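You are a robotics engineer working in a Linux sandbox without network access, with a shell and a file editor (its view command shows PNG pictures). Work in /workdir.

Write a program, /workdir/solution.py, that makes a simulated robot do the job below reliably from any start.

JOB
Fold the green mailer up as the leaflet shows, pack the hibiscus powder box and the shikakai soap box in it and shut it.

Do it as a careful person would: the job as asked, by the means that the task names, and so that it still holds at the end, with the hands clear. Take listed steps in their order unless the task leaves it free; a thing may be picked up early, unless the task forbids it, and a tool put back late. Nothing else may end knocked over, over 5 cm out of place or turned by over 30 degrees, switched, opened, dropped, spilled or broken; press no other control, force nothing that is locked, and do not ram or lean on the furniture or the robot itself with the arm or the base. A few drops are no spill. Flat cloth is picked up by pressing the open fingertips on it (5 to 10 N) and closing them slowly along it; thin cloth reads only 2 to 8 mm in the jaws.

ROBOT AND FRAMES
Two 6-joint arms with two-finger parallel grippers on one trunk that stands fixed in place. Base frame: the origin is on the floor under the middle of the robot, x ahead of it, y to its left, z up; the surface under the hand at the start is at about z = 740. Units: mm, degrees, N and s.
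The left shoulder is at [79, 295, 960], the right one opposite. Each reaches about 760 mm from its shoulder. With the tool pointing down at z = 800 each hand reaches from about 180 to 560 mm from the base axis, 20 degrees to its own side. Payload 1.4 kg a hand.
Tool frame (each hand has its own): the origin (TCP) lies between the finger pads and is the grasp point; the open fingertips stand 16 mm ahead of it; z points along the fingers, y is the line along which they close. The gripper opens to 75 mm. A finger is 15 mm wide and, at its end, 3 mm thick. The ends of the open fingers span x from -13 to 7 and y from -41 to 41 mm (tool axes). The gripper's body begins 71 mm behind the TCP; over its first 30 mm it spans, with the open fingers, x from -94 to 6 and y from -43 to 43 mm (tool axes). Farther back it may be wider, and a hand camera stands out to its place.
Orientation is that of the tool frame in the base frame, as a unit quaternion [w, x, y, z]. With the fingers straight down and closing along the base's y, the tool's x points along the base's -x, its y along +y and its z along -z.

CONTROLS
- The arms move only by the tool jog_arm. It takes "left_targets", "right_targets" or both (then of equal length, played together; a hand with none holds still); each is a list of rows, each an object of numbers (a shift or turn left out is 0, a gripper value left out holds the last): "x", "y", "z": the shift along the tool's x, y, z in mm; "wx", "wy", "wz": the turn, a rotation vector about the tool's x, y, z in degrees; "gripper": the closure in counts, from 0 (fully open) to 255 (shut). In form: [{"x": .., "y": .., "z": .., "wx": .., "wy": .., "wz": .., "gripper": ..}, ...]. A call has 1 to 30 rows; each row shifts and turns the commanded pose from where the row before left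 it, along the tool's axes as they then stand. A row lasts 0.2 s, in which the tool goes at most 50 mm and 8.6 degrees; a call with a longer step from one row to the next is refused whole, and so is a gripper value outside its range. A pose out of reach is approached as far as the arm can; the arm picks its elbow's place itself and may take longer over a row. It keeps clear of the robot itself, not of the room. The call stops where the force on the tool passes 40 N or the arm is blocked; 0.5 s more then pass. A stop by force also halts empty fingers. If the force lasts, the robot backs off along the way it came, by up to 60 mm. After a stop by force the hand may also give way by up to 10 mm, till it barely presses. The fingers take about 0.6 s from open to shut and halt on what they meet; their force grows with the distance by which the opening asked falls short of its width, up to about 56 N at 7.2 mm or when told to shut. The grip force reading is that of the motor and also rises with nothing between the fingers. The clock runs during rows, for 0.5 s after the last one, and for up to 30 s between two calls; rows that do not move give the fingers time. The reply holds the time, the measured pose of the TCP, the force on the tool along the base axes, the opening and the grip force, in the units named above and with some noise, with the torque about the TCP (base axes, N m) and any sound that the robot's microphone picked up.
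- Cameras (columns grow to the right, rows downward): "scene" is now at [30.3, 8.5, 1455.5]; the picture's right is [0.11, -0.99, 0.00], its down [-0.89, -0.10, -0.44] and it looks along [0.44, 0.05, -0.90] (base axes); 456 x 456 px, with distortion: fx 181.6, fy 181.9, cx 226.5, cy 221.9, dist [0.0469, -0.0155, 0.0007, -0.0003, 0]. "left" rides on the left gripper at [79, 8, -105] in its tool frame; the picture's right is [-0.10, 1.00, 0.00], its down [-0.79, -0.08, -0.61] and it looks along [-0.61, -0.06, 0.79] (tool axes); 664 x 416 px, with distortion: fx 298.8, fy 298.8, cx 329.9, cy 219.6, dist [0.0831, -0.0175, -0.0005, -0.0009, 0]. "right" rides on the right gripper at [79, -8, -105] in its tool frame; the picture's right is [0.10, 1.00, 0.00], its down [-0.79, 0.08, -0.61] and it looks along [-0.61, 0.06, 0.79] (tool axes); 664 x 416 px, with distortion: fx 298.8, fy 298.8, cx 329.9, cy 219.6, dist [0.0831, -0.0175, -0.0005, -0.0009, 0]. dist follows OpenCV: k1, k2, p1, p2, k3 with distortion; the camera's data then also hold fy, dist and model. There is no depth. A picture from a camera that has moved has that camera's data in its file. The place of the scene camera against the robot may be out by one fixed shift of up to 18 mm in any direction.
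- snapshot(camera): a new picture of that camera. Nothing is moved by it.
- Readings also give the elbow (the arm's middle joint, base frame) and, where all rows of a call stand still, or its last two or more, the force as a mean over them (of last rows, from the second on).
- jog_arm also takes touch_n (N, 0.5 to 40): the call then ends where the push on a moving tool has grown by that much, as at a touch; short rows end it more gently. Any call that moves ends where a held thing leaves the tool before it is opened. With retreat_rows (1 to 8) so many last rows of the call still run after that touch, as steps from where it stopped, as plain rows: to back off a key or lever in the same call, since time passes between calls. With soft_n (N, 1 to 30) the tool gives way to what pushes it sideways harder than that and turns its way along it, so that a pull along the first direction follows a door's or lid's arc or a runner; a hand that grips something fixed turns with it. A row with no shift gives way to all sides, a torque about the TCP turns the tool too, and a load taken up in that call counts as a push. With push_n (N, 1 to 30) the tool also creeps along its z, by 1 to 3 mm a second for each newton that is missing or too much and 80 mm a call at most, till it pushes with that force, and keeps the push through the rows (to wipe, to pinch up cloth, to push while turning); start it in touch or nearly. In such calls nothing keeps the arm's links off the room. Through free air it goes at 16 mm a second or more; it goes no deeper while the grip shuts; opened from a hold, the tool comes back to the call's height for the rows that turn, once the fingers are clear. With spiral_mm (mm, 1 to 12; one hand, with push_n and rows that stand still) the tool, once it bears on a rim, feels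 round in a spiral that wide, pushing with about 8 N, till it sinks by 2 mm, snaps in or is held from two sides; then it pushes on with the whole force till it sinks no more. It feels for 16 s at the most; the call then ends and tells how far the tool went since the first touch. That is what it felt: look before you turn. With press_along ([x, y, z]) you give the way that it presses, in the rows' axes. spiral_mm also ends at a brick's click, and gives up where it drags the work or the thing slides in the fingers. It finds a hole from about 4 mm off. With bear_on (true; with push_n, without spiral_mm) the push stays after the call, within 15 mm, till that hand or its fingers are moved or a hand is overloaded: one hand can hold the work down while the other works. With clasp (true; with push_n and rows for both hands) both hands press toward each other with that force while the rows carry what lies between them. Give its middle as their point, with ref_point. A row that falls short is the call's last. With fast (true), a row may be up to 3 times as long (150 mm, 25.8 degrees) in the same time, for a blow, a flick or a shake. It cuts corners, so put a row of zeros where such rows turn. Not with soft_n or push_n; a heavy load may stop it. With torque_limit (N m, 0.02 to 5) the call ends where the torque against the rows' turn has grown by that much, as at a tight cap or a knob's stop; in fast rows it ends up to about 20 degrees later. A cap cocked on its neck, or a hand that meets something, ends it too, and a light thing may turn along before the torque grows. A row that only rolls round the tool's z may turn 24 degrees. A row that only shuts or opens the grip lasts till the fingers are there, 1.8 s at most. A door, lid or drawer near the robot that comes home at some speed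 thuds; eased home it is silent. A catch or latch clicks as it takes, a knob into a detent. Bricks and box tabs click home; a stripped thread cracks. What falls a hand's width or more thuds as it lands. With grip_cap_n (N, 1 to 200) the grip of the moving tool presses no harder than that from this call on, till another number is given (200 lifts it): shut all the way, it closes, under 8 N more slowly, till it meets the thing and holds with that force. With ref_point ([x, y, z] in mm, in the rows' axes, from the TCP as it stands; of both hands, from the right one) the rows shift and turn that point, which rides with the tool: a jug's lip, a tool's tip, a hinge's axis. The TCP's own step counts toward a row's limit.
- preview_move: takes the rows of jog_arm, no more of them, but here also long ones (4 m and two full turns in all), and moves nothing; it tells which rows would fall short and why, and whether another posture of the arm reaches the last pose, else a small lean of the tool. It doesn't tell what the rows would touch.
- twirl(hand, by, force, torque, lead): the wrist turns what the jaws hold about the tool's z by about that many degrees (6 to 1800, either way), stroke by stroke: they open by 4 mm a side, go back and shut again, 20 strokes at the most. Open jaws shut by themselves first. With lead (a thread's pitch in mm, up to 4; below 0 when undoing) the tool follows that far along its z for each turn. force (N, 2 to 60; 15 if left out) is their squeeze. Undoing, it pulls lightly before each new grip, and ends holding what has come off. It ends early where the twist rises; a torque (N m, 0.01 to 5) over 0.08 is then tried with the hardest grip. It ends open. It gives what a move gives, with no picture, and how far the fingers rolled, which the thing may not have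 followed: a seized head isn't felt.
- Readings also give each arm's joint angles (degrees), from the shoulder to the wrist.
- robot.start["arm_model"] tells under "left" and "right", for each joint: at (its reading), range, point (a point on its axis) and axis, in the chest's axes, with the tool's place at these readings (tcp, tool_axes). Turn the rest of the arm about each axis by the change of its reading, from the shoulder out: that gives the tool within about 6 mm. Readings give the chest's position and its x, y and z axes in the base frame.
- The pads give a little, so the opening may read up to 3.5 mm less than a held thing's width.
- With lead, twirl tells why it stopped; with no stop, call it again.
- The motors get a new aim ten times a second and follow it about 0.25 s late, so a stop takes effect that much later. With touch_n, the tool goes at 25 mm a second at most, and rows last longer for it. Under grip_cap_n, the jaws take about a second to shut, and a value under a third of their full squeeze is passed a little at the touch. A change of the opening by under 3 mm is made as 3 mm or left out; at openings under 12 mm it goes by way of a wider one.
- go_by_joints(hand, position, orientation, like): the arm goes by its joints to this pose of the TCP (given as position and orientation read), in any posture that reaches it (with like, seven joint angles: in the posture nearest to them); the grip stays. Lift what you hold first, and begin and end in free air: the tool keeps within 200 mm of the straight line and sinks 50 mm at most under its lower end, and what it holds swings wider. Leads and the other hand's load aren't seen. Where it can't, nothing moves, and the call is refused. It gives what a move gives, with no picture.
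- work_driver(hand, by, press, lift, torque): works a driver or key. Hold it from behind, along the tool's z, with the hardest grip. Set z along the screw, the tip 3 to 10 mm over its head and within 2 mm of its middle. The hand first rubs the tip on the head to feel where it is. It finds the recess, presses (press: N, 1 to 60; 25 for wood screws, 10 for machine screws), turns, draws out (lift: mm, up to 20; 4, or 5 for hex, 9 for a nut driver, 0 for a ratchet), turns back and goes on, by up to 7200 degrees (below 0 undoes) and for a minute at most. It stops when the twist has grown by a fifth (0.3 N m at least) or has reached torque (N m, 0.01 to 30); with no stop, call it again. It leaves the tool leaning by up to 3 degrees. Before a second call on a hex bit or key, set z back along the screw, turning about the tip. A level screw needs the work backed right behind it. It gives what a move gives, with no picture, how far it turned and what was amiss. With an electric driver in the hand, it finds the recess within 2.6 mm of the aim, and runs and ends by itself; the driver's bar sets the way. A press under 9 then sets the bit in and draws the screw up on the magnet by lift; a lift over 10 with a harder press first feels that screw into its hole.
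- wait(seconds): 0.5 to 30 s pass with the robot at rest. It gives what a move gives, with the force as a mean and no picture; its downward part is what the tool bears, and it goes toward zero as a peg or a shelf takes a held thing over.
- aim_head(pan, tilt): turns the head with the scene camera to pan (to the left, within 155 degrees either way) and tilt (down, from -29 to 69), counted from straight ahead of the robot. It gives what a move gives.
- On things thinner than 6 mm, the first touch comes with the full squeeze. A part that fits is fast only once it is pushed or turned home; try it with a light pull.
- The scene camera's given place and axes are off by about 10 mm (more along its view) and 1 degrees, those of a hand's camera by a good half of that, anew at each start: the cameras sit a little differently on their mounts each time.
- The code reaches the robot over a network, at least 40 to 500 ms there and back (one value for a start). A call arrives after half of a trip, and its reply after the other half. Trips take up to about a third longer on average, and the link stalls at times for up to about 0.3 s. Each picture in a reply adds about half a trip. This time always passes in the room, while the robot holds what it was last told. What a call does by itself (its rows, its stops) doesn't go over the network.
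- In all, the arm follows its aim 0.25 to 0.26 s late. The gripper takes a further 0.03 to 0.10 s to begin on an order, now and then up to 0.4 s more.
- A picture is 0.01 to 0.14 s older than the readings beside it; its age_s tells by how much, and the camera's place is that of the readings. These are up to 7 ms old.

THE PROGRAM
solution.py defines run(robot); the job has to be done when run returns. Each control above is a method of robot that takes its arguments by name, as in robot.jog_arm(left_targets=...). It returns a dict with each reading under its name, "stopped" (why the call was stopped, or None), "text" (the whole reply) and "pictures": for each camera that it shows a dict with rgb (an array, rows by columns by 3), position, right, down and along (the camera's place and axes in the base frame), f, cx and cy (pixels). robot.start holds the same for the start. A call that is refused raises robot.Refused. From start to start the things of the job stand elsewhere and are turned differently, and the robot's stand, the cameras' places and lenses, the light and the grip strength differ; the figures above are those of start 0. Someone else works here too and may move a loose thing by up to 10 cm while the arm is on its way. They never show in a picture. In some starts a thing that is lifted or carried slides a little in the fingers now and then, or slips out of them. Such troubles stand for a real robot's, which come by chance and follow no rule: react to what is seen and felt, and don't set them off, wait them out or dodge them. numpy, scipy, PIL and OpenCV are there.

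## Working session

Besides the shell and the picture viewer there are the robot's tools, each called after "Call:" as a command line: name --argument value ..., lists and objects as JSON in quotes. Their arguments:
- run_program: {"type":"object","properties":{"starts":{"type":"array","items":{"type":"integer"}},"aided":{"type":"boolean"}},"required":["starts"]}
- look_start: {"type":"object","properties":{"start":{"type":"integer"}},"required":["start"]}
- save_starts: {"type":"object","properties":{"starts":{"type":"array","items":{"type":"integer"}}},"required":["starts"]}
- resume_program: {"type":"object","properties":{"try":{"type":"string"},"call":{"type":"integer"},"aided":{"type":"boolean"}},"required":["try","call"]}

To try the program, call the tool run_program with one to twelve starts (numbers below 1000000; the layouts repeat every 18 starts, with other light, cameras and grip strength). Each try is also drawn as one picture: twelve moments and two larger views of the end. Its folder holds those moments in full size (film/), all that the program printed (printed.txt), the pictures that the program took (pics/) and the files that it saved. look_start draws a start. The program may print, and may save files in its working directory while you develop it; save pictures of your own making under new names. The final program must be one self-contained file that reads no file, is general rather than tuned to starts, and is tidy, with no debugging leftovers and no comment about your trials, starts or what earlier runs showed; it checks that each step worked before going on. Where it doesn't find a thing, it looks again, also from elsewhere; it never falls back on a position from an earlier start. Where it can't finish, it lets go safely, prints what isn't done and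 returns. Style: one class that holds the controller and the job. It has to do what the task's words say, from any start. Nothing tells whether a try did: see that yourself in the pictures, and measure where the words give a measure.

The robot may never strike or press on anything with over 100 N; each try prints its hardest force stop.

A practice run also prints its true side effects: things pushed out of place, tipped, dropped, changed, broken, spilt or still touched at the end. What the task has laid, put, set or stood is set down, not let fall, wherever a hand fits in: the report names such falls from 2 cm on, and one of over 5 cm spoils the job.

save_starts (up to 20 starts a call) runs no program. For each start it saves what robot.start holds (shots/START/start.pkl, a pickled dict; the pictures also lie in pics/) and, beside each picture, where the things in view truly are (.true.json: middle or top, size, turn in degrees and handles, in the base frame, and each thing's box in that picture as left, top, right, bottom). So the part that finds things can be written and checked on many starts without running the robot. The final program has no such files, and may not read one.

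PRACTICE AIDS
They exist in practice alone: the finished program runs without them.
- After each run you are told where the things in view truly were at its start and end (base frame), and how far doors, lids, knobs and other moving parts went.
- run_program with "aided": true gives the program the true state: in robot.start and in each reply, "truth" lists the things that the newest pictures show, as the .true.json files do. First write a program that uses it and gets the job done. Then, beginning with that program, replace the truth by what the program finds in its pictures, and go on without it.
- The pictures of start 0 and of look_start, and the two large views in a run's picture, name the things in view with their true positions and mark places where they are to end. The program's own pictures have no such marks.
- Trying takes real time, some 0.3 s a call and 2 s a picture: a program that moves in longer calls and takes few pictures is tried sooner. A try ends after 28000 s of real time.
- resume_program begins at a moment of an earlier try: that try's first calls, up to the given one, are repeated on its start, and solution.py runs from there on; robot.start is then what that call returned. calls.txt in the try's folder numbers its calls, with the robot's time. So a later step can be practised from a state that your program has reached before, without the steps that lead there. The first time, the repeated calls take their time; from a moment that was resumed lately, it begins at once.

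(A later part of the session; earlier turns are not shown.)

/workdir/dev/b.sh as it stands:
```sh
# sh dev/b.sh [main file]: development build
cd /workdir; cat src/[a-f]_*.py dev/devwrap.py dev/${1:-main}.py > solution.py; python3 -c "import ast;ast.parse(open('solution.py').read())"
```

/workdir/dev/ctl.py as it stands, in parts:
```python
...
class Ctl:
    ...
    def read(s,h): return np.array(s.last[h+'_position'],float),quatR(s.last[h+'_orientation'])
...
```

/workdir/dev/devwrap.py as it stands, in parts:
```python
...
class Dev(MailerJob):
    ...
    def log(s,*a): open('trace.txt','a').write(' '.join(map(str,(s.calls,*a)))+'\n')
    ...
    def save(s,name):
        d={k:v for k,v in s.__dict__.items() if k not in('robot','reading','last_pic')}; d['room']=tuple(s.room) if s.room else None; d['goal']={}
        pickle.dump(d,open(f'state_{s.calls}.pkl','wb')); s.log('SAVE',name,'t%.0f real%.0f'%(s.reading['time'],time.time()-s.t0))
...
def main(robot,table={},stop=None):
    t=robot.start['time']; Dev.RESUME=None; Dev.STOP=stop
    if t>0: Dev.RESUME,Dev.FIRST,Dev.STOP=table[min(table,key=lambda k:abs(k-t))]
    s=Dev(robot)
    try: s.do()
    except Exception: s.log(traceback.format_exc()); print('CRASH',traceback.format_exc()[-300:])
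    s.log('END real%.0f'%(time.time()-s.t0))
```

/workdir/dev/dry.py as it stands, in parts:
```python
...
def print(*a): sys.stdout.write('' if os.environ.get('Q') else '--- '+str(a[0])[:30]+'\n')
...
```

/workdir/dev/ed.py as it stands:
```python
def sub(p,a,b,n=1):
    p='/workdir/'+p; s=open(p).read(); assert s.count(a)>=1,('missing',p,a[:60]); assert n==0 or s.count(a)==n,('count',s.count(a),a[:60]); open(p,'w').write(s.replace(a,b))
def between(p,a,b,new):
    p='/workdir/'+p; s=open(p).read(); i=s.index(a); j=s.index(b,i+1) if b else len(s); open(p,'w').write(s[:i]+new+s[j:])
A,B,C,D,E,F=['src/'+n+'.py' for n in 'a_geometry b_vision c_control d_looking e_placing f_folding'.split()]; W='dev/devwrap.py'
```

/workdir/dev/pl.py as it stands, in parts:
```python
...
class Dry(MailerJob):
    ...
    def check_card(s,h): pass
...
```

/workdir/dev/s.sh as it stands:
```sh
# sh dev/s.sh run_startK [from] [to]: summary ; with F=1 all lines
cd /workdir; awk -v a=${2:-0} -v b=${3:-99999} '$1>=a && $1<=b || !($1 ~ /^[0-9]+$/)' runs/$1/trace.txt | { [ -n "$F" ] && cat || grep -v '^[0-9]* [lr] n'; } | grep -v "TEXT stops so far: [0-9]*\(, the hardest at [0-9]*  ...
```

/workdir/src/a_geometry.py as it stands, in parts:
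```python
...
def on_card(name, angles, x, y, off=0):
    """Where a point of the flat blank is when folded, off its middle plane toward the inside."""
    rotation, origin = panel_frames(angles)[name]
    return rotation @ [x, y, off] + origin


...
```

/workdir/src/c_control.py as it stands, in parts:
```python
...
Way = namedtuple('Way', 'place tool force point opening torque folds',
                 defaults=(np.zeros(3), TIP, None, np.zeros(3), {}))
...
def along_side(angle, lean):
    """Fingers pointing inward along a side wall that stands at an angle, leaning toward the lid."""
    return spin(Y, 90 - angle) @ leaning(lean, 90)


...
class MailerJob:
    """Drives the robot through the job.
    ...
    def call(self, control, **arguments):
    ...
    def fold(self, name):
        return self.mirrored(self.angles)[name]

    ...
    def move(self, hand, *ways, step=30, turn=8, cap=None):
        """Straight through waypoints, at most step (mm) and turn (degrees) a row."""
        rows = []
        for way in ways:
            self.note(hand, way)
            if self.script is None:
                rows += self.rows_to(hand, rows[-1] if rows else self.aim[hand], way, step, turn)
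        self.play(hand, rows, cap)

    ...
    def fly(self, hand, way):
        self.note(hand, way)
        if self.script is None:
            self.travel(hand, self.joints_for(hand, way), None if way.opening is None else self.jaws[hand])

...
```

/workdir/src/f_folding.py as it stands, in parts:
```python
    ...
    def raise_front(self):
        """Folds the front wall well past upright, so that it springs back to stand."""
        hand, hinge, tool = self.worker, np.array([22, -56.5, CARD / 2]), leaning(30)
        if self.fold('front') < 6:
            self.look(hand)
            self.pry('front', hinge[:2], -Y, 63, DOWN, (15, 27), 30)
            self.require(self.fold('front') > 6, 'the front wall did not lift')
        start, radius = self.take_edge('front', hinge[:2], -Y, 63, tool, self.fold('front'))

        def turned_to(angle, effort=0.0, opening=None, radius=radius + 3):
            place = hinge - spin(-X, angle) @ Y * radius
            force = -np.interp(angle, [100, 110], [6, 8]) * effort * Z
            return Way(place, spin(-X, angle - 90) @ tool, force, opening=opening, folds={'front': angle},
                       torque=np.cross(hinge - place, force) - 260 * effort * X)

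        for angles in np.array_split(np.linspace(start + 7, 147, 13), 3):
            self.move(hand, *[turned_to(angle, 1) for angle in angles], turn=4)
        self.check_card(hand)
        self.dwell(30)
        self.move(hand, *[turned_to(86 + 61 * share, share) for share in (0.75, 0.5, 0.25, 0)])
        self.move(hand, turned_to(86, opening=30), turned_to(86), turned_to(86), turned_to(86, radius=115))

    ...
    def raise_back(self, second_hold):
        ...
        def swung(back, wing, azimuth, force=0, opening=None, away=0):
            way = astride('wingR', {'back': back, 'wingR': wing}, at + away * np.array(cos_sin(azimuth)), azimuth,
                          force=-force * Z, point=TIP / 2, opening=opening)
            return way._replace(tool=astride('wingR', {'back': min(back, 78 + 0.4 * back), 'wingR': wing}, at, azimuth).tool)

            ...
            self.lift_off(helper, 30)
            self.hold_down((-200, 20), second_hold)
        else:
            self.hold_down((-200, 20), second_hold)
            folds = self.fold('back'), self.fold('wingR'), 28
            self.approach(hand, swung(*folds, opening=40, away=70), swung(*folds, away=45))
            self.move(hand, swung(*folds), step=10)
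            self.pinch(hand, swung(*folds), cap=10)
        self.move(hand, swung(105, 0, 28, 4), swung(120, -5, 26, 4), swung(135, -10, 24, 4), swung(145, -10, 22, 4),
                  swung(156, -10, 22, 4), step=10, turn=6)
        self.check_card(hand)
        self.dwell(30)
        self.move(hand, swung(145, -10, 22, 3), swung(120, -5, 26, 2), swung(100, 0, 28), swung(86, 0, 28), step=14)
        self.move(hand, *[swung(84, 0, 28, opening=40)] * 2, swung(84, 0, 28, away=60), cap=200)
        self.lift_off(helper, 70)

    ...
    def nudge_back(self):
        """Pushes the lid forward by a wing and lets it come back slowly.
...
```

```bash
cd /workdir; for d in runs/09[0-2]_start*; do r=$(basename $d); F=1 W=160 sh dev/s.sh $r | awk -v r=$r '/g121,-58,60/{c=$5" "$6" "$7} /g122,97,113/{match($0,/ b=[0-9]+/); b=b substr($0,RSTART,RLENGTH)} END{print r, c, substr(b,1,30)}'; done; grep -h DWELL runs/*/trace.txt | grep -E "back=1[0-9][0-9]" | head
```

```text
090_start62 e4,12,16 F7,-4,10 op4.5/12 
090_start77 e3,13,17 F8,0,8 op3.6/14  b=84
090_start79 e1,11,18 F7,-4,10 op3.5/13  b=81 b=82
090_start83 e3,12,17 F7,-3,9 op3.9/14  b=81 b=82
091_start20 e5,13,13 F3,-0,10 op4.6/13  b=84
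091_start29 e4,12,16 F3,-2,8 op4.9/14  b=83
091_start66 e1,13,18 F7,-3,10 op3.8/13  b=80 b=84
091_start69 e7,15,15 F9,-4,8 op5.0/14  b=84
091_start70 e3,11,16 F6,-3,8 op4.0/14  b=84
091_start80 e3,12,17 F6,-4,9 op4.2/12  b=84
091_start95 e1,14,19 F4,-2,8 op3.4/13  b=81 b=83
091_start97 e4,15,16 F5,-3,8 op3.9/14  b=82
092_start36 e5,15,15 F8,-1,8 op3.9/15  b=79 b=79 b=80 b=80 b=78 b=78
092_start37 e7,14,17 F5,-3,7 op4.2/14  b=83
092_start42 e1,11,17 F5,-3,10 op3.6/13  b=83
092_start45 e6,12,14 F7,-3,8 op5.1/14  b=83
092_start46  
092_start49 e2,15,19 F7,-2,9 op3.6/14  b=83
092_start50 e4,13,16 F3,-3,8 op4.3/14  b=84
092_start53 e6,16,14 F8,-2,10 op4.2/15  b=81 b=81
092_start57 e4,12,16 F8,-1,7 op4.2/14  b=84
092_start76 e3,13,17 F7,-4,10 op4.2/14  b=82
```

```bash
cd /workdir; grep -n "^ *359\b" runs/092_start36/calls.txt | cut -c1-200; ls runs/092_start36/*.pkl; cat > dev/main.py <<'EOF'
def run(robot):
    def nudge(s):
        if s.script is not None: return MailerJob.nudge_back(s)
        def behind(angle, off=10, x=122, up=0, y=175):
            return Way(on_card('back', {'back': angle}, x, y, -off) + up * Z, along_side(30, 35), opening=0)
        def b(tag): s.log('EXP',tag,'back %.1f lid %.1f wR %.1f'%(s.tang['back'],s.tang['lid'],s.tang['wingR']))
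        hand, start = s.worker, s.fold('back')
        s.fly(hand, behind(start, 32, 168, 20)); s.move(hand, behind(start, 32))
        for top,step,dwell,split in ((96,4,0,0),(96,4,0,1),(96,1.2,0,0),(91,4,0,0),(91,1.2,0,0),(96,2,30,0),(102,2,0,0),(96,10,0,0),(96,0.7,0,0),(96,4,0,0)):
            s.move(hand, behind(80), behind(87), behind(top), step=6); b('top')
            if dwell: s.dwell(dwell)
            if split:
                for a in (92,88,85,82,79,76,73): s.move(hand, behind(a), step=step); b(a)
            else: s.move(hand, behind(88), behind(81), behind(75), step=step)
            b((top,step,dwell)); s.move(hand, behind(75,22)); b('off'); s.dwell(10); s.move(hand, behind(75,22)); b('later')
        raise SystemExit
    Dev.nudge_back=nudge
    try: main(robot,{834:(('092_start36',359),'right side',None)})
    except SystemExit: pass
EOF
sh dev/b.sh
```

```text
359:359 834.1 s snapshot
runs/092_start36/state_1033.pkl
runs/092_start36/state_118.pkl
runs/092_start36/state_132.pkl
runs/092_start36/state_158.pkl
runs/092_start36/state_204.pkl
runs/092_start36/state_239.pkl
runs/092_start36/state_254.pkl
runs/092_start36/state_289.pkl
runs/092_start36/state_305.pkl
runs/092_start36/state_345.pkl
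runs/092_start36/state_359.pkl
runs/092_start36/state_40.pkl
runs/092_start36/state_475.pkl
runs/092_start36/state_575.pkl
runs/092_start36/state_662.pkl
runs/092_start36/state_762.pkl
runs/092_start36/state_79.pkl
runs/092_start36/state_853.pkl
runs/092_start36/state_954.pkl
```

Call:
resume_program --try "092_start36" --call 359 --aided true

```text
start 36: the program ran to its end; ended at 1165 s after 108 calls; force stops 0; side effects: hair mailer front is still touched; picture: runs/093_start36/film.png
truly, at the start (base frame, mm): green mailer middle [368.0, -146.0, 741.0], turned -59.0 degrees; hibiscus powder box middle [463.0, 191.0, 749.0], turned -136.0 degrees; green mailer inside top [371.0, -144.0, 743.0], turned -59.0 degrees; shikakai soap box middle [361.0, 300.0, 749.0], turned -36.0 degrees; green mailer front wall middle [292.0, -190.0, 741.0], turned to 0.0 degrees (shut 90.0, open 0.0); green mailer left outer wall middle [304.0, -38.0, 741.0], turned to -0.0 degrees (shut 90.0, open 0.0); green mailer left front ear middle [235.0, -91.0, 741.0], turned to -0.0 degrees (shut 90.0, open 0.0); green mailer left wall top middle [286.0, -8.0, 741.0], turned to 0.0 degrees (shut 90.0, open 0.0); green mailer left inner wall middle [269.0, 22.0, 741.0], turned to 0.0 degrees (shut 90.0, open 0.0); green mailer back wall middle [444.0, -101.0, 741.0], turned to -0.0 degrees (shut 90.0, open 0.0); green mailer left back ear middle [384.0, -3.0, 741.0], turned to 0.0 degrees (shut 90.0, open 0.0); green mailer left lid wing middle [465.0, 34.0, 741.0], turned to 0.0 degrees (shut 90.0, open 0.0); green mailer right front ear middle [352.0, -289.0, 741.0], turned to -0.0 degrees (shut 90.0, open 0.0); green mailer right outer wall middle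 [431.0, -253.0, 741.0], turned to -0.0 degrees (shut 90.0, open 0.0); green mailer right back ear middle [501.0, -201.0, 741.0], turned to 0.0 degrees (shut 90.0, open 0.0); green mailer lid middle [518.0, -57.0, 741.0], turned to -0.0 degrees (shut 90.0, open 0.0)
truly, at the end (base frame, mm): green mailer middle [465.0, 39.0, 742.0], turned -98.0 degrees; hibiscus powder box middle [595.0, 304.0, 749.0], turned 154.0 degrees; green mailer inside top [469.0, 39.0, 743.0], turned -98.0 degrees; shikakai soap box middle [518.0, 340.0, 749.0], turned 33.0 degrees; green mailer right lid wing middle [527.0, -75.0, 858.0], turned to 5.0 degrees (shut 90.0, open 0.0); green mailer left front ear middle [445.0, 131.0, 772.0], turned to 94.7 degrees (shut 90.0, open 0.0); green mailer front wall middle [409.0, 47.0, 773.0], turned to 88.9 degrees (shut 90.0, open 0.0); green mailer left outer wall middle [482.0, 163.0, 742.0], turned to 0.4 degrees (shut 90.0, open 0.0); green mailer left back ear middle [515.0, 126.0, 776.0], turned to 84.8 degrees (shut 90.0, open 0.0); green mailer right back ear middle [490.0, -56.0, 776.0], turned to 86.5 degrees (shut 90.0, open 0.0); green mailer right inner wall middle [443.0, -127.0, 808.0], turned to 10.4 degrees (shut 90.0, open 0.0); green mailer right wall top middle [446.0, -104.0, 783.0], turned to -1.2 degrees (shut 90.0, open 0.0); green mailer left wall top middle [486.0, 198.0, 742.0], turned to -0.2 degrees (shut 90.0, open 0.0); green mailer back wall middle [527.0, 31.0, 773.0], turned to 79.0 degrees (shut 90.0, open 0.0); green mailer lid middle [542.0, 29.0, 858.0], turned to 1.1 degrees (shut 90.0, open 0.0); green mailer right outer wall middle [450.0, -77.0, 761.0], turned to 39.0 degrees (shut 90.0, open 0.0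)
truly, parts that move: green mailer front wall turns from 90 (shut) to 0 (open) degrees: 0 at the start, 0 to 145.3 on the way, 88.9 at the end; green mailer left outer wall turns from 90 (shut) to 0 (open) degrees: -0 at the start, -0.1 to 0.4 on the way, 0.4 at the end; green mailer left front ear turns from 90 (shut) to 0 (open) degrees: -0 at the start, -20.4 to 158.5 on the way, 94.7 at the end; green mailer left wall top turns from 90 (shut) to 0 (open) degrees: 0 at the start, -0.3 to 0 on the way, -0.2 at the end; green mailer left inner wall turns from 90 (shut) to 0 (open) degrees: 0 at the start, -0.1 to 0.3 on the way, 0.2 at the end; green mailer back wall turns from 90 (shut) to 0 (open) degrees: -0 at the start, -0.1 to 92.4 on the way, 79 at the end; green mailer left back ear turns from 90 (shut) to 0 (open) degrees: 0 at the start, -11.8 to 142.7 on the way, 84.8 at the end; green mailer left lid wing turns from 90 (shut) to 0 (open) degrees: 0 at the start, 0 to 0.8 on the way, 0.5 at the end
```

```bash
cd /workdir; grep EXP runs/093_start36/trace.txt | cut -c1-90
```

```text
407 EXP top back 90.9 lid -0.1 wR 7.2
408 EXP (96, 4, 0) back 78.4 lid 0.2 wR 5.0
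409 EXP off back 78.4 lid 0.2 wR 5.0
411 EXP later back 78.4 lid 0.2 wR 4.9
412 EXP top back 90.9 lid 0.2 wR 7.8
413 EXP 92 back 89.1 lid 0.5 wR 7.5
414 EXP 88 back 86.1 lid 0.5 wR 6.4
415 EXP 85 back 84.0 lid 0.5 wR 6.0
416 EXP 82 back 81.7 lid 0.5 wR 5.7
417 EXP 79 back 79.2 lid 0.5 wR 5.4
418 EXP 76 back 78.6 lid 0.5 wR 4.9
419 EXP 73 back 78.6 lid 0.5 wR 4.9
419 EXP (96, 4, 0) back 78.6 lid 0.5 wR 4.9
420 EXP off back 78.6 lid 0.5 wR 4.9
422 EXP later back 78.6 lid 0.5 wR 4.9
423 EXP top back 90.9 lid 0.5 wR 7.8
425 EXP (96, 1.2, 0) back 80.5 lid 0.5 wR 5.0
426 EXP off back 80.5 lid 0.5 wR 5.0
428 EXP later back 80.5 lid 0.5 wR 5.0
429 EXP top back 88.4 lid 0.5 wR 5.7
430 EXP (91, 4, 0) back 80.7 lid 0.5 wR 5.0
431 EXP off back 80.7 lid 0.5 wR 5.0
433 EXP later back 80.7 lid 0.5 wR 5.0
434 EXP top back 88.5 lid 0.5 wR 5.5
435 EXP (91, 1.2, 0) back 80.7 lid 0.5 wR 5.0
436 EXP off back 80.7 lid 0.5 wR 5.0
438 EXP later back 80.7 lid 0.5 wR 4.9
439 EXP top back 90.9 lid 0.5 wR 7.1
442 EXP (96, 2, 30) back 77.9 lid 0.6 wR 5.0
443 EXP off back 77.9 lid 0.6 wR 5.0
445 EXP later back 77.9 lid 0.6 wR 5.0
446 EXP top back 92.4 lid 0.6 wR 10.6
447 EXP (102, 2, 0) back 80.0 lid 1.2 wR 5.0
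448 EXP off back 80.0 lid 1.2 wR 5.0
450 EXP later back 80.0 lid 1.1 wR 4.9
451 EXP top back 90.9 lid 1.1 wR 6.8
452 EXP (96, 10, 0) back 80.8 lid 1.1 wR 5.0
453 EXP off back 80.8 lid 1.1 wR 5.0
455 EXP later back 80.8 lid 1.1 wR 4.9
456 EXP top back 90.8 lid 1.1 wR 6.1
459 EXP (96, 0.7, 0) back 80.2 lid 1.1 wR 5.0
460 EXP off back 80.2 lid 1.1 wR 5.0
462 EXP later back 80.2 lid 1.1 wR 4.9
463 EXP top back 90.5 lid 1.1 wR 6.1
464 EXP (96, 4, 0) back 79.0 lid 1.1 wR 5.0
465 EXP off back 79.0 lid 1.1 wR 5.0
467 EXP later back 79.0 lid 1.1 wR 5.0
```

```bash
cd /workdir; ls runs/092_start36 | head -30 | tr '\n' ' '; grep -rl "on the way" runs/092_start36 runs/092_start37 2>/dev/null | head; sed -n 225,234p runs/092_start36/calls.txt | cut -c1-200; python3 - <<'EOF'
import pickle,glob
for r in sorted(glob.glob('/workdir/runs/09[0-2]_start*')):
    t=open(r+'/trace.txt').read().splitlines()
    i=[k for k,l in enumerate(t) if 'g121,-58,60' in l]
    if i: print(r[-11:], '|', t[i[-1]].split('mv')[1], '|', t[i[-1]+1].split(' ',3)[3][:90])
EOF
```

```text
calls.txt film film.png pics printed.txt solution.py state_1033.pkl state_118.pkl state_132.pkl state_158.pkl state_204.pkl state_239.pkl state_254.pkl state_289.pkl state_305.pkl state_345.pkl state_359.pkl state_40.pkl state_475.pkl state_575.pkl state_662.pkl state_762.pkl state_79.pkl state_853.pkl state_954.pkl trace.txt v 225 483.3 s jog_arm
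226 484.7 s jog_arm
227 491.4 s jog_arm
228 492.4 s jog_arm
229 493.2 s jog_arm
230 495.2 s jog_arm
231 499.2 s jog_arm
232 529.7 s wait
233 533.3 s jog_arm
234 534.7 s jog_arm
090_start62 | 3.1,-6.3,0.0 beR=-6 wR=-2 beL=-6   | g121,65,129 e-0,-1,1 F-1,-6,1 op2.8/9 mv3.4,-5.3,0.0 lift2,1 beR=-1 lid=1 wR=1 beL=-1  
090_start77 | 1.2,2.2,0.6 beL=-5 beR=-5 wR=-4   | g121,65,129 e0,-3,-3 F-0,4,-0 op2.7/7 mv1.4,3.2,0.6 beL=-1 lid=0 beR=-1 wR=1  
090_start79 | -2.4,-15.9,0.2 lid=9 beL=-4 wR=-5 beR=-4   | g121,65,129 e-1,-1,2 F-0,-6,-0 op2.7/9 mv-2.4,-15.9,0.2 lift2,1 lid=1 beL=-1 wR=0 beR=-1  
090_start83 | -0.1,0.2,0.2 beL=-5 wR=-3 beR=-5   | g121,65,129 e0,-1,0 F-0,-6,-0 op2.9/7 mv0.2,1.2,0.2 lift2,1 lid=1 beL=-1 wR=0 beR=-1  
091_start20 | 0.5,-4.0,0.6 beR=-5 beL=-5 wR=-1   | g121,65,129 e3,-2,-2 F0,-5,0 op2.8/8 mv-0.5,-3.9,0.6 beR=-1 beL=-1 lid=0  
091_start29 | 1.0,2.4,-0.1 wR=0 beR=-4 beL=-4   | g121,65,129 e1,-2,-2 F0,-7,-0 op2.9/6 mv0.0,2.7,-0.1 beR=-1 lid=1 beL=-1  
091_start66 | 5.3,2.9,0.6 beL=-4 beR=-4 wR=-4   | g121,65,129 e-1,1,2 F1,-6,-0 op2.9/9 mv5.6,3.9,0.6 lift2,1 beL=-1 lid=0 beR=-1 wR=1  
091_start69 | -3.5,-0.8,1.4 beL=-5 beR=-5 wR=0   | g121,65,129 e3,2,1 F-2,-5,0 op2.7/9 mv-3.2,0.1,1.4 lift2,1 lid=0 beL=-1 beR=-1 wR=1  
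091_start70 | 7.5,5.6,-0.2 beR=-6 wR=-4 beL=-6   | g121,65,129 e1,-2,1 F-0,-5,0 op2.8/7 mv7.5,5.6,-0.2 lift2,1 beR=-1 wR=0 lid=0 beL=-1  
091_start80 | 2.0,-6.4,0.3 beR=-6 lid=9 beL=-6 wR=-3   | g121,65,129 e-0,-0,1 F-1,-5,-0 op2.8/10 mv2.0,-6.4,0.3 lift2,1 beR=-1 lid=1 beL=-1 wR=0  
091_start95 | 3.2,5.2,0.1 lid=8 beL=-6 beR=-6 wR=-3   | g121,65,129 e2,-0,0 F1,-5,1 op2.9/9 mv3.2,5.2,0.1 lid=1 beL=-1 beR=-1 wR=1  
091_start97 | -1.7,-9.1,-0.1 beL=-5 beR=-5 wR=-4   | g121,65,129 e1,-1,0 F0,-5,-1 op2.8/8 mv-1.7,-9.1,-0.1 lift2,1 beL=-1 lid=0 beR=-1 wR=1  
092_start36 | -4.1,7.0,1.8 beL=-4 beR=-4 wR=-2   | g121,65,129 e2,0,-1 F-0,-4,-1 op2.9/8 mv-4.1,7.0,1.8 beL=-1 beR=-1 lid=0 wR=2  
092_start37 | -0.4,-9.5,0.2 beL=-5 beR=-5 wR=-2   | g121,65,129 e1,-2,-1 F-1,-7,-0 op2.7/6 mv-0.4,-9.5,0.2 lift2,1 beL=-1 beR=-1 wR=1 lid=0  
092_start42 | 2.2,-4.1,-0.5 beL=-4 beR=-4 wR=-4   | g121,65,129 e1,-1,-1 F-0,-3,-0 op2.8/8 mv2.2,-4.1,-0.5 beL=-1 lid=1 beR=-1 wR=0  
092_start45 | 5.0,11.1,0.9 beL=-6 beR=-6 wR=0 lid=10   | g121,65,129 e2,0,-1 F1,4,-0 op2.7/9 mv5.3,12.0,0.9 beL=-1 beR=-1 lid=1  
092_start49 | -1.7,-1.7,1.2 beR=-2 beL=-2 wR=-4   | g121,65,129 e-1,5,-0 F-2,-8,-0 op2.7/7 mv-2.4,-0.5,1.2 wR=2 lid=5  
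092_start50 | 3.7,9.2,0.4 beR=-6 wR=-3 beL=-6   | g121,65,129 e2,-1,-0 F-1,-5,-1 op2.9/6 mv2.7,9.3,0.4 beR=-1 wR=1 beL=-1 lid=0  
092_start53 | 0.3,-0.5,1.0 wR=-2 beR=-5 beL=-5   | g121,65,129 e3,-1,-3 F-1,-4,0 op2.7/5 mv0.3,-0.5,1.0 wR=1 lid=0 beR=-1 beL=-1  
092_start57 | 5.1,10.1,0.3 beL=-4 beR=-4 wR=-2   | g121,65,129 e2,-1,1 F0,-2,1 op3.0/6 mv5.1,10.1,0.3 beL=-1 beR=-1 lid=1 wR=1  
092_start76 | 2.7,-3.5,0.0 beL=-6 beR=-6 wR=-3   | g121,65,129 e2,-1,-1 F-0,-7,0 op2.8/6 mv2.7,-3.5,0.0 lid=1 beL=-1 beR=-1 wR=0  
```

```bash
cd /workdir; grep -n "^ *204\b" runs/092_start36/calls.txt | cut -c1-100; python3 - <<'EOF'
exec(open('dev/ed.py').read())
sub(F,"""swung(145, -10, 22, 4),
                  swung(156, -10, 22, 4), step=10, turn=6)""","""swung(145, -10, 22, 4),
                  swung(156, -10, 22, 4), swung(160, -10, 22, 6), step=10, turn=6)""")
EOF
cat > dev/main.py <<'EOF'
def run(robot):
    main(robot,{447:(('092_start36',204),'back wall','left side')})
EOF
sh dev/b.sh
```

```text
204:204 447.0 s snapshot
```

Call:
resume_program --try "092_start36" --call 204 --aided true

```text
start 36: the program ran to its end; ended at 978 s after 211 calls; force stops 0; side effects: none; picture: runs/094_start36/film.png
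truly, at the start (base frame, mm): green mailer middle [368.0, -146.0, 741.0], turned -59.0 degrees; hibiscus powder box middle [463.0, 191.0, 749.0], turned -136.0 degrees; green mailer inside top [371.0, -144.0, 743.0], turned -59.0 degrees; shikakai soap box middle [361.0, 300.0, 749.0], turned -36.0 degrees; green mailer front wall middle [292.0, -190.0, 741.0], turned to 0.0 degrees (shut 90.0, open 0.0); green mailer left outer wall middle [304.0, -38.0, 741.0], turned to -0.0 degrees (shut 90.0, open 0.0); green mailer left front ear middle [235.0, -91.0, 741.0], turned to -0.0 degrees (shut 90.0, open 0.0); green mailer left wall top middle [286.0, -8.0, 741.0], turned to 0.0 degrees (shut 90.0, open 0.0); green mailer left inner wall middle [269.0, 22.0, 741.0], turned to 0.0 degrees (shut 90.0, open 0.0); green mailer back wall middle [444.0, -101.0, 741.0], turned to -0.0 degrees (shut 90.0, open 0.0); green mailer left back ear middle [384.0, -3.0, 741.0], turned to 0.0 degrees (shut 90.0, open 0.0); green mailer left lid wing middle [465.0, 34.0, 741.0], turned to 0.0 degrees (shut 90.0, open 0.0); green mailer right front ear middle [352.0, -289.0, 741.0], turned to -0.0 degrees (shut 90.0, open 0.0); green mailer right outer wall middle [431.0, -253.0, 741.0], turned to -0.0 degrees (shut 90.0, open 0.0); green mailer right back ear middle [501.0, -201.0, 741.0], turned to 0.0 degrees (shut 90.0, open 0.0); green mailer lid middle [518.0, -57.0, 741.0], turned to -0.0 degrees (shut 90.0, open 0.0)
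truly, at the end (base frame, mm): green mailer middle [484.0, 3.0, 741.0], turned -97.0 degrees; hibiscus powder box middle [582.0, 303.0, 749.0], turned 160.0 degrees; green mailer inside top [488.0, 2.0, 743.0], turned -97.0 degrees; shikakai soap box middle [463.0, 322.0, 749.0], turned 0.0 degrees; green mailer right lid wing middle [529.0, -109.0, 860.0], turned to 3.4 degrees (shut 90.0, open 0.0); green mailer right wall top middle [473.0, -87.0, 805.0], turned to 80.1 degrees (shut 90.0, open 0.0); green mailer right front ear middle [441.0, -83.0, 772.0], turned to 89.5 degrees (shut 90.0, open 0.0); green mailer left front ear middle [462.0, 92.0, 772.0], turned to 98.1 degrees (shut 90.0, open 0.0); green mailer right outer wall middle [473.0, -90.0, 773.0], turned to 89.6 degrees (shut 90.0, open 0.0); green mailer right inner wall middle [473.0, -83.0, 775.0], turned to 99.1 degrees (shut 90.0, open 0.0); green mailer left inner wall middle [508.0, 195.0, 742.0], turned to 0.2 degrees (shut 90.0, open 0.0); green mailer left lid wing middle [556.0, 100.0, 860.0], turned to 0.5 degrees (shut 90.0, open 0.0); green mailer left wall top middle [503.0, 161.0, 742.0], turned to -0.3 degrees (shut 90.0, open 0.0); green mailer left outer wall middle [499.0, 127.0, 742.0], turned to 0.3 degrees (shut 90.0, open 0.0); green mailer front wall middle [427.0, 10.0, 773.0], turned to 88.4 degrees (shut 90.0, open 0.0); green mailer right back ear middle [505.0, -91.0, 772.0], turned to 89.5 degrees (shut 90.0, open 0.0)
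truly, parts that move: green mailer front wall turns from 90 (shut) to 0 (open) degrees: 0 at the start, 0 to 145.3 on the way, 88.4 at the end; green mailer left outer wall turns from 90 (shut) to 0 (open) degrees: -0 at the start, -0.3 to 0.3 on the way, 0.3 at the end; green mailer left front ear turns from 90 (shut) to 0 (open) degrees: -0 at the start, -20.4 to 163.7 on the way, 98.1 at the end; green mailer left wall top turns from 90 (shut) to 0 (open) degrees: 0 at the start, -0.3 to 0 on the way, -0.3 at the end; green mailer left inner wall turns from 90 (shut) to 0 (open) degrees: 0 at the start, -0.1 to 0.4 on the way, 0.2 at the end; green mailer back wall turns from 90 (shut) to 0 (open) degrees: -0 at the start, -0.1 to 91.7 on the way, 88.2 at the end; green mailer left back ear turns from 90 (shut) to 0 (open) degrees: 0 at the start, -19.8 to 144.5 on the way, 86.1 at the end; green mailer left lid wing turns from 90 (shut) to 0 (open) degrees: 0 at the start, 0 to 0.8 on the way, 0.5 at the end
Not finished (dev stop): the left side is not locked; the hibiscus powder box is not packed; the shikakai soap box is not packed; the right wing is not in; the left wing is not in; the lid is not shut
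```

```bash
cd /workdir; F=1 W=150 sh dev/s.sh 094_start36 222 242 | cut -c1-150;  F=1 W=150 sh dev/s.sh 094_start36 | grep -E "LOOK|g122,|g48,3|g65,3|SETB" | cut -c1-130; ls runs/094_start36/pics | head
```

```text
222 r n4 g107,188,23 e4,1,-0 F1,-2,1 op22.1/0 mv-4.0,3.2,0.9 wR=19  
223 r n5 g111,188,16 e1,1,0 F0,-7,2 op2.3/13 mv-4.0,3.2,-0.1 f=87 wR=27  
224 r n20 g121,49,129 e6,7,2 F2,4,4 op2.6/12 mv-4.0,3.2,-0.1 b=80 lid=13 wR=7  
225 l n4 g-20,17,31 e-4,-1,-5 F2,2,-2 op0.0/41 mv-4.0,3.2,-0.1   
225 > hold_down
226 l n29 g-200,20,68 e0,-4,-1 F-0,-1,0 op0.0/40 mv-4.0,3.2,0.9   
227 l n2 g-200,20,14 e0,1,2 F-0,-3,1 op0.0/41 mv-4.0,3.2,0.9   
228 l n1 g-200,20,14 e1,-0,-0 F0,1,1 op0.0/41 mv-4.0,3.2,0.9   
229 l n7 g-200,20,3 e0,-1,-0 F-0,2,14 op0.0/41 mv-4.0,3.2,0.9   
230 r n20 g121,-62,52 e5,12,13 F7,-1,9 op7.0/15 mv-4.5,7.3,1.9 beL=-9 beR=-9 wR=3  
232 DWELL f=86.6 b=79.8 lid=12.8 tuck=0.3
233 r n16 g121,65,129 e1,2,0 F-1,2,-1 op2.9/7 mv-4.5,7.3,1.9 lid=0 wR=1  
234 r n4 g174,73,157 e1,1,1 F-1,-3,-0 op39.8/0 mv-4.5,7.3,1.9   
235 l n5 g-200,19,72 e0,-4,-5 F-1,1,-2 op0.0/40 mv-4.5,7.3,1.9   
236 l n9 fly 307,135,986 e3 mv-4.5,7.3,1.9 b=85  
238 r n15 fly 338,-99,949 e3 mv-4.5,7.3,1.9   
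239 LOOK 0.93 4s 367,81,-82 mv-3.8,3.0,0.5 f=86 b=85 beR=-9 feR=-8 beL=-9 feL=-8
239 SAVE the right ears are not in t547 real61
240 COURSE 367,81,-82 -> 480,0,-98 cost 0 togo 48
240 > carry
241 r n6 fly 241,-283,1037 e6 mv-3.8,3.0,0.5   
242 l n15 g-28,-64,110 e1,1,2 F-1,-0,1 op32.0/0 mv-3.8,3.0,0.5   
217 LOOK 0.93 5s 362,80,-83 mv-4.0,3.2,-0.1 f=87 feR=-8 wR=10 feL=-7
239 LOOK 0.93 4s 367,81,-82 mv-3.8,3.0,0.5 f=86 b=85 beR=-9 feR=-8 beL=-9 feL=-8
253 LOOK 0.89 4s 478,-1,-98 mv-4.1,2.6,-0.4 f=86 b=83 beR=-10 feR=-7 beL=-9 feL=-8
267 LOOK 0.89 6s 479,-3,-98 mv-5.6,1.5,0.1 f=88 b=82 beR=-8 feR=-8 beL=-5/-8 feL=-8
292 LOOK 0.92 4s 479,-3,-98 mv-5.2,0.9,-0.3 f=87 b=70 beR=87 feR=90 beL=-9 feL=-8
306 LOOK 0.94 7s 479,-2,-98 mv5.9,3.1,-0.7 f=89 b=70 beR=88 feR=90 beL=-9 feL=-7
333 LOOK 0.82 4s 480,-2,-98 mv5.8,2.2,-0.6 f=87 b=74 beR=87 feR=91 beL=86 feL=97
348 LOOK 0.89 7s 481,-2,-98 mv-4.7,2.6,0.0 f=88 b=74 beR=87 feR=90 beL=88 feL=98
364 LOOK 0.89 8s 481,-4,-98 mv-6.6,1.8,-0.0 f=88 b=74 iR=7/10 beR=87 feR=90 beL=92/86 feL=99
378 r n2 g122,120,106 e-1,0,4 F1,-1,2 op0.0/43 mv-6.6,1.8,1.0   
379 r n13 g122,54,120 e4,5,-4 F-0,2,-0 op0.0/43 mv-6.6,1.8,1.0 lift2,2 b=92 wR=7  
380 r n13 g122,97,113 e-0,3,3 F0,-2,1 op0.0/43 mv-6.6,1.8,1.0 b=82 wR=5  
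385 LOOK 0.81 10s 481,-3,-98 mv-5.0,2.8,0.7 f=88 b=82 oR=39 iR=11 beR=87 feR=90 wR=0/5 beL=86 feL=99
391 r n23 g48,3,63 e0,-5,-6 F3,-2,4 op74.9/0 mv-5.0,2.8,0.7 oR=90 beR=90 tR=69 iR=38  
392 r n15 g65,3,27 e1,-1,2 F-1,0,3 op29.9/1 mv-5.0,2.8,0.7 b=84 beR=93 tR=90 iR=61  
411 LOOK 0.89 5s 482,-2,-97 mv-5.3,1.4,0.1 f=88 b=88 [R] wR=0/3 beL=85 feL=96
240_right.json
240_right.png
241_scene.json
241_scene.png
244_scene.json
244_scene.png
251_right.json
251_right.png
253_right.json
253_right.png
```

```bash
cd /workdir; ls runs/094_start36/pics | grep png | head -8 | tr '\n' ' '; sed -n 228,236p runs/094_start36/calls.txt; grep -n snapshot runs/094_start36/calls.txt | awk -F: '$1>204' | head -8; ls runs/094_start36/film
```

```text
240_right.png 241_scene.png 244_scene.png 251_right.png 253_right.png 270_scene.png 275_left.png 277_right.png 228 496.4 s jog_arm
229 498.4 s jog_arm
230 503.4 s jog_arm
231 534.0 s wait
232 534.1 s snapshot
233 537.9 s jog_arm
234 539.3 s jog_arm
235 540.9 s jog_arm
236 543.3 s jog_arm
205:205 453.4 s snapshot
208:208 459.4 s snapshot
215:215 467.3 s snapshot
217:217 469.9 s snapshot
232:232 534.1 s snapshot
237:237 543.4 s snapshot
239:239 547.2 s snapshot
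240:240 548.7 s snapshot
00_0s.png
01_38s.png
02_91s.png
03_131s.png
04_214s.png
05_326s.png
06_487s.png
07_613s.png
08_689s.png
09_778s.png
10_839s.png
11_978s.png
```

```bash
cd /workdir; ls runs/094_start36/pics | grep png | tr '\n' ' ' | cut -c1-400; python3 - <<'EOF'
from PIL import Image
import glob
f=sorted(glob.glob('/workdir/runs/094_start36/pics/*scene.png'))
print(f[:4])
ims=[Image.open(x).crop((130,120,330,300)).resize((600,540),Image.LANCZOS) for x in f[:3]]
o=Image.new('RGB',(1800,540)); [o.paste(im,(600*i,0)) for i,im in enumerate(ims)]; o.save('/workdir/pics/x.png')
EOF
```

```text
240_right.png 241_scene.png 244_scene.png 251_right.png 253_right.png 270_scene.png 275_left.png 277_right.png 278_scene.png 281_scene.png 289_left.png 291_right.png 294_scene.png 303_right.png 305_right.png 316_scene.png 326_scene.png 330_left.png 332_right.png 333_scene.png 336_scene.png 344_left.png 346_left.png 357_scene.png 368_scene.png 372_left.png 374_right.png 375_scene.png 378_scene.png 
['/workdir/runs/094_start36/pics/241_scene.png', '/workdir/runs/094_start36/pics/244_scene.png', '/workdir/runs/094_start36/pics/270_scene.png', '/workdir/runs/094_start36/pics/278_scene.png']
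```

View /workdir/pics/x.png

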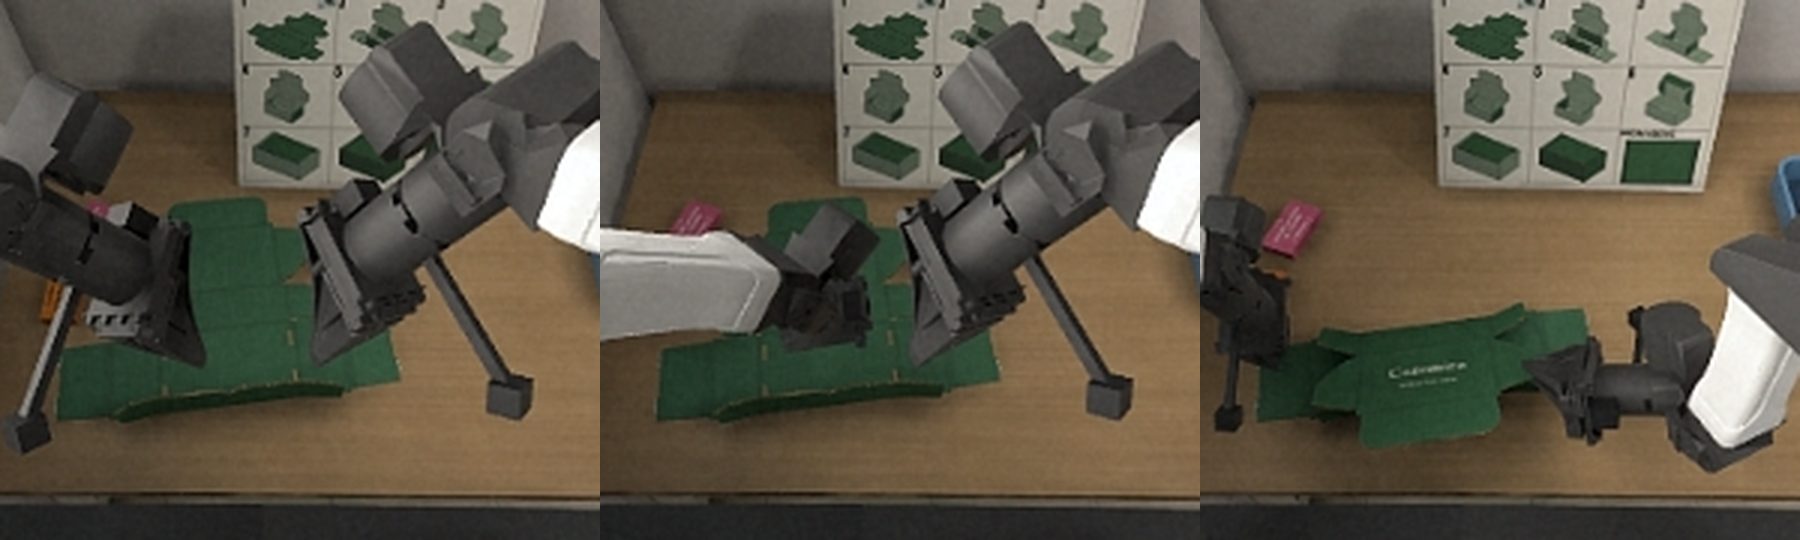

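```bash
cd /workdir; python3 - <<'EOF'
exec(open('dev/ed.py').read())
sub(F,"""        self.check_card(hand)
        self.dwell(30)
        self.move(hand, swung(145, -10, 22, 3)""","""        self.check_card(hand)
        self.dwell(90)
        self.move(hand, swung(145, -10, 22, 3)""")
sub(C,"""        if self.script is None:
            self.call('wait', seconds=seconds)""","""        if self.script is None:
            for left in range(seconds, 0, -30):
                self.call('wait', seconds=min(left, 30))""")
EOF
sh dev/b.sh
```

```text
(no output)
```

Call:
resume_program --try "092_start36" --call 204 --aided true

```text
start 36: the program ran to its end; ended at 1096 s after 242 calls; force stops 0; side effects: none; picture: runs/095_start36/film.png
truly, at the start (base frame, mm): green mailer middle [368.0, -146.0, 741.0], turned -59.0 degrees; hibiscus powder box middle [463.0, 191.0, 749.0], turned -136.0 degrees; green mailer inside top [371.0, -144.0, 743.0], turned -59.0 degrees; shikakai soap box middle [361.0, 300.0, 749.0], turned -36.0 degrees; green mailer front wall middle [292.0, -190.0, 741.0], turned to 0.0 degrees (shut 90.0, open 0.0); green mailer left outer wall middle [304.0, -38.0, 741.0], turned to -0.0 degrees (shut 90.0, open 0.0); green mailer left front ear middle [235.0, -91.0, 741.0], turned to -0.0 degrees (shut 90.0, open 0.0); green mailer left wall top middle [286.0, -8.0, 741.0], turned to 0.0 degrees (shut 90.0, open 0.0); green mailer left inner wall middle [269.0, 22.0, 741.0], turned to 0.0 degrees (shut 90.0, open 0.0); green mailer back wall middle [444.0, -101.0, 741.0], turned to -0.0 degrees (shut 90.0, open 0.0); green mailer left back ear middle [384.0, -3.0, 741.0], turned to 0.0 degrees (shut 90.0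, open 0.0); green mailer left lid wing middle [465.0, 34.0, 741.0], turned to 0.0 degrees (shut 90.0, open 0.0); green mailer right front ear middle [352.0, -289.0, 741.0], turned to -0.0 degrees (shut 90.0, open 0.0); green mailer right outer wall middle [431.0, -253.0, 741.0], turned to -0.0 degrees (shut 90.0, open 0.0); green mailer right back ear middle [501.0, -201.0, 741.0], turned to 0.0 degrees (shut 90.0, open 0.0); green mailer lid middle [518.0, -57.0, 741.0], turned to -0.0 degrees (shut 90.0, open 0.0)
truly, at the end (base frame, mm): green mailer middle [490.0, 3.0, 741.0], turned -97.0 degrees; hibiscus powder box middle [582.0, 303.0, 749.0], turned 160.0 degrees; green mailer inside top [494.0, 3.0, 743.0], turned -97.0 degrees; shikakai soap box middle [463.0, 322.0, 749.0], turned 0.0 degrees; green mailer right wall top middle [479.0, -86.0, 805.0], turned to 80.2 degrees (shut 90.0, open 0.0); green mailer right lid wing middle [537.0, -109.0, 860.0], turned to 1.9 degrees (shut 90.0, open 0.0); green mailer right front ear middle [447.0, -82.0, 772.0], turned to 89.5 degrees (shut 90.0, open 0.0); green mailer left front ear middle [469.0, 96.0, 772.0], turned to 91.0 degrees (shut 90.0, open 0.0); green mailer right outer wall middle [478.0, -90.0, 773.0], turned to 89.6 degrees (shut 90.0, open 0.0); green mailer right inner wall middle [479.0, -83.0, 775.0], turned to 99.1 degrees (shut 90.0, open 0.0); green mailer left inner wall middle [513.0, 196.0, 742.0], turned to 0.2 degrees (shut 90.0, open 0.0); green mailer left lid wing middle [563.0, 100.0, 860.0], turned to 0.4 degrees (shut 90.0, open 0.0); green mailer left wall top middle [509.0, 162.0, 742.0], turned to -0.3 degrees (shut 90.0, open 0.0); green mailer front wall middle [433.0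, 10.0, 773.0], turned to 88.6 degrees (shut 90.0, open 0.0); green mailer left outer wall middle [505.0, 127.0, 742.0], turned to 0.5 degrees (shut 90.0, open 0.0); green mailer right back ear middle [511.0, -90.0, 772.0], turned to 89.5 degrees (shut 90.0, open 0.0)
truly, parts that move: green mailer front wall turns from 90 (shut) to 0 (open) degrees: 0 at the start, 0 to 90.9 on the way, 88.6 at the end; green mailer left outer wall turns from 90 (shut) to 0 (open) degrees: -0 at the start, -0.1 to 0.6 on the way, 0.5 at the end; green mailer left front ear turns from 90 (shut) to 0 (open) degrees: -0 at the start, -8.5 to 163.1 on the way, 91 at the end; green mailer left wall top turns from 90 (shut) to 0 (open) degrees: 0 at the start, -0.3 to 0 on the way, -0.3 at the end; green mailer left inner wall turns from 90 (shut) to 0 (open) degrees: 0 at the start, -0.1 to 0.3 on the way, 0.2 at the end; green mailer back wall turns from 90 (shut) to 0 (open) degrees: -0 at the start, -0 to 91.2 on the way, 88 at the end; green mailer left back ear turns from 90 (shut) to 0 (open) degrees: 0 at the start, -23.7 to 144 on the way, 85.8 at the end; green mailer left lid wing turns from 90 (shut) to 0 (open) degrees: 0 at the start, 0 to 0.7 on the way, 0.4 at the end
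Not finished (dev stop): the left side is not locked; the hibiscus powder box is not packed; the shikakai soap box is not packed; the right wing is not in; the left wing is not in; the lid is not shut
```

```bash
cd /workdir; F=1 W=150 sh dev/s.sh 095_start36 | grep -E "LOOK|g121,-6|g122,|g48,3|g65,3|SETB" | cut -c1-130
```

```text
215 LOOK 0.93 5s 362,80,-83 mv-3.9,3.1,-0.1 f=87 feR=-8 wR=10 feL=-7
230 r n20 g121,-62,52 e5,11,12 F6,-4,9 op6.5/14 mv-3.8,4.1,0.9 beL=-9 beR=-9 wR=2  
241 LOOK 0.94 4s 364,81,-82 mv-3.7,3.3,0.0 f=86 b=86 beR=-12 feR=-8 beL=-12 feL=-8
256 LOOK 0.88 3s 479,-2,-98 mv-5.0,2.5,-0.2 f=86 b=84 beR=-12 feR=-6 beL=-12 feL=-8
270 LOOK 0.91 4s 479,-2,-98 mv-4.5,1.9,-0.1 f=89 b=83 beR=-11 feR=-8 beL=-11 feL=-8
297 LOOK 0.93 3s 479,-2,-98 mv-4.0,1.2,-0.3 f=86 b=72 beR=87 feR=93 beL=-12 feL=-8
311 LOOK 0.92 6s 480,-3,-98 mv6.9,3.0,-0.7 f=88 b=72 beR=87 feR=93 beL=-11 feL=-8
336 LOOK 0.83 3s 481,-4,-98 mv6.0,2.8,-0.6 f=87 b=82 beR=87 feR=94 beL=43 feL=96
349 LOOK 0.81 6s 485,-3,-97 mv6.2,1.4,-0.4 f=87 b=81 beR=88 feR=94 beL=44 feL=97
363 LOOK 0.94 3s 487,-0,-97 mv4.6,1.0,-0.4 f=86 b=73 beR=86 feR=92 beL=86 feL=91
376 LOOK 0.89 5s 485,-2,-98 mv-4.2,4.2,0.7 f=89 b=73 beR=87 feR=94 beL=86 feL=91
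394 LOOK 0.94 5s 486,-3,-98 mv-5.1,2.9,0.7 f=89 b=73 iR=9 beR=86 feR=93 beL=86 feL=92
408 r n2 g122,122,105 e-0,0,2 F1,-2,3 op0.0/43 mv-6.1,2.8,0.7   
409 r n13 g122,54,120 e4,5,-3 F-0,2,-0 op0.0/43 mv-6.0,1.8,0.7 lift3,2 f=91 b=91 wR=7  
410 r n13 g122,97,113 e-2,3,4 F0,-3,0 op0.0/43 mv-6.1,2.8,0.7 f=88 b=84 wR=5  
415 LOOK 0.87 6s 486,-2,-97 mv-5.1,3.9,0.4 f=89 b=84 oR=39 iR=11 beR=87 feR=93 wR=0/5 beL=85 feL=92
422 r n23 g48,3,63 e0,-3,-5 F2,-1,2 op74.9/0 mv-5.0,2.9,0.4 oR=90 beR=91 tR=69 iR=37  
423 r n15 g65,3,27 e1,0,2 F-1,1,5 op29.6/1 mv-5.1,3.9,0.4 tR=97 iR=53  
442 LOOK 0.85 4s 488,-3,-97 mv-6.0,1.6,0.2 f=88 b=87 oR=89 tR=82 iR=98 beR=90 feR=90 beL=86 feL=90
```

```bash
cd /workdir; F=1 W=150 sh dev/s.sh 095_start36 311 323 | cut -c1-140;  F=1 W=150 sh dev/s.sh 095_start36 349 360 | cut -c1-140; F=1 W=150 sh dev/s.sh 094_start36 306 317 | cut -c1-140; for d in runs/09[0-2]_start* runs/08[6-9]_start*; do grep -c "> push_ear back" $d/trace.txt; done | tr '\n' ' '
```

```text
311 LOOK 0.92 6s 480,-3,-98 mv6.9,3.0,-0.7 f=88 b=72 beR=87 feR=93 beL=-11 feL=-8
311 > push_ear back
312 l n20 g154,86,76 e1,2,2 F-1,-6,1 op0.0/42 mv6.9,3.0,-0.7   
313 l n2 g132,86,22 e3,8,12 F1,1,2 op0.0/42 mv6.9,3.0,-0.7 b=69  
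314 l n1 g132,86,22 e2,5,1 F2,1,-0 op0.0/41 mv6.9,3.0,-0.7 b=66 beR=-9  
315 l n1 g132,86,22 e2,-2,-8 F2,4,-1 op0.0/41 mv5.9,3.1,-0.7 beR=-5  
316 l n1 g132,86,22 e2,-3,-7 F4,2,-1 op0.0/42 mv5.9,3.1,-0.7 b=69  
317 l n8 g130,44,31 e-8,-13,-9 F2,4,-2 op0.0/42 mv5.9,3.1,-0.7 b=83 beR=51  
318 l n10 g97,19,34 e-12,-19,-11 F-0,1,-1 op0.0/41 mv5.9,3.1,-0.7 beR=44  
319 l n10 g56,36,32 e-9,-10,-3 F1,-2,0 op0.0/42 mv5.9,3.1,-0.7   
321 DWELL f=88.1 b=82.4 lid=0.0 tuck=0.3
322 l n15 g141,23,93 e-9,-13,-9 F-1,-2,-0 op0.0/42 mv5.9,3.1,-0.7   
322 > push_ear front
323 l n8 g149,-80,95 e-2,-1,0 F-1,-1,1 op0.0/42 mv5.9,3.1,-0.7   
349 LOOK 0.81 6s 485,-3,-97 mv6.2,1.4,-0.4 f=87 b=81 beR=88 feR=94 beL=44 feL=97
349 > push_ear back
350 l n20 g154,83,80 e1,0,2 F0,-1,0 op0.0/42 mv6.2,1.4,-0.4   
351 l n2 g132,83,26 e-1,1,2 F0,-1,1 op0.0/41 mv6.2,1.4,-0.4   
352 l n1 g132,83,26 e-0,0,1 F-0,-2,0 op0.0/42 mv6.2,1.4,-0.4   
353 l n8 g130,44,31 e-5,-11,-6 F-1,-3,0 op0.0/42 mv6.2,1.4,-0.4 beR=48  
354 l n10 g97,19,34 e-2,-7,-8 F1,1,-1 op0.0/42 mv6.2,1.4,-0.4 beR=90  
355 l n10 g56,36,32 e2,-3,-4 F1,-3,1 op0.0/42 mv6.2,1.4,-0.4 b=73 beR=143  
357 DWELL f=87.8 b=72.7 lid=-0.0 tuck=0.2
358 l n15 g141,23,93 e0,-2,-8 F0,2,-2 op0.0/42 mv6.3,2.4,-0.4 feR=91 beR=86  
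359 r n13 g-42,-57,113 e-0,-3,-8 F0,-1,-2 op30.2/0 mv7.4,3.3,-0.4   
360 l n8 fly 368,68,1016 e4 mv7.4,3.3,-0.4   
306 LOOK 0.94 7s 479,-2,-98 mv5.9,3.1,-0.7 f=89 b=70 beR=88 feR=90 beL=-9 feL=-7
306 > push_ear back
307 l n21 g154,87,75 e0,-2,4 F-0,-1,0 op0.0/41 mv5.9,3.1,-0.7   
308 l n2 g132,87,21 e3,6,13 F0,-4,2 op0.0/40 mv5.9,3.1,-0.7 b=69  
309 l n1 g132,87,21 e1,-2,-5 F1,-0,0 op0.0/40 mv5.9,3.1,-0.7 beR=-5  
310 l n1 g132,87,21 e1,-2,-4 F1,1,-1 op0.0/40 mv5.9,3.1,-0.7   
311 l n1 g132,87,21 e1,-2,-4 F1,-3,-1 op0.0/40 mv5.9,3.1,-0.7 b=71  
312 l n8 g130,44,31 e-4,-5,-6 F1,3,-1 op0.0/41 mv5.9,3.1,-0.7 f=89 b=84 beR=40  
313 l n10 g97,19,34 e-7,-10,-9 F1,1,-0 op0.0/40 mv5.9,3.1,-0.7 b=82 beR=93  
314 l n10 g56,36,32 e-3,-5,-4 F2,-4,1 op0.0/40 mv5.9,3.1,-0.7 b=74 beR=144  
316 DWELL f=88.2 b=73.7 lid=0.0 tuck=0.3
317 l n15 g141,23,93 e-4,-6,-7 F-1,2,-3 op0.0/41 mv5.9,3.1,-0.7 beR=86  
317 > push_ear front
0 2 2 2 2 2 2 2 2 2 2 2 2 2 2 2 0 2 2 2 2 2 2 2 2 2 2 2 2 2 0 0 0 0 0 0 0 0 0 2 0 9 2 
```

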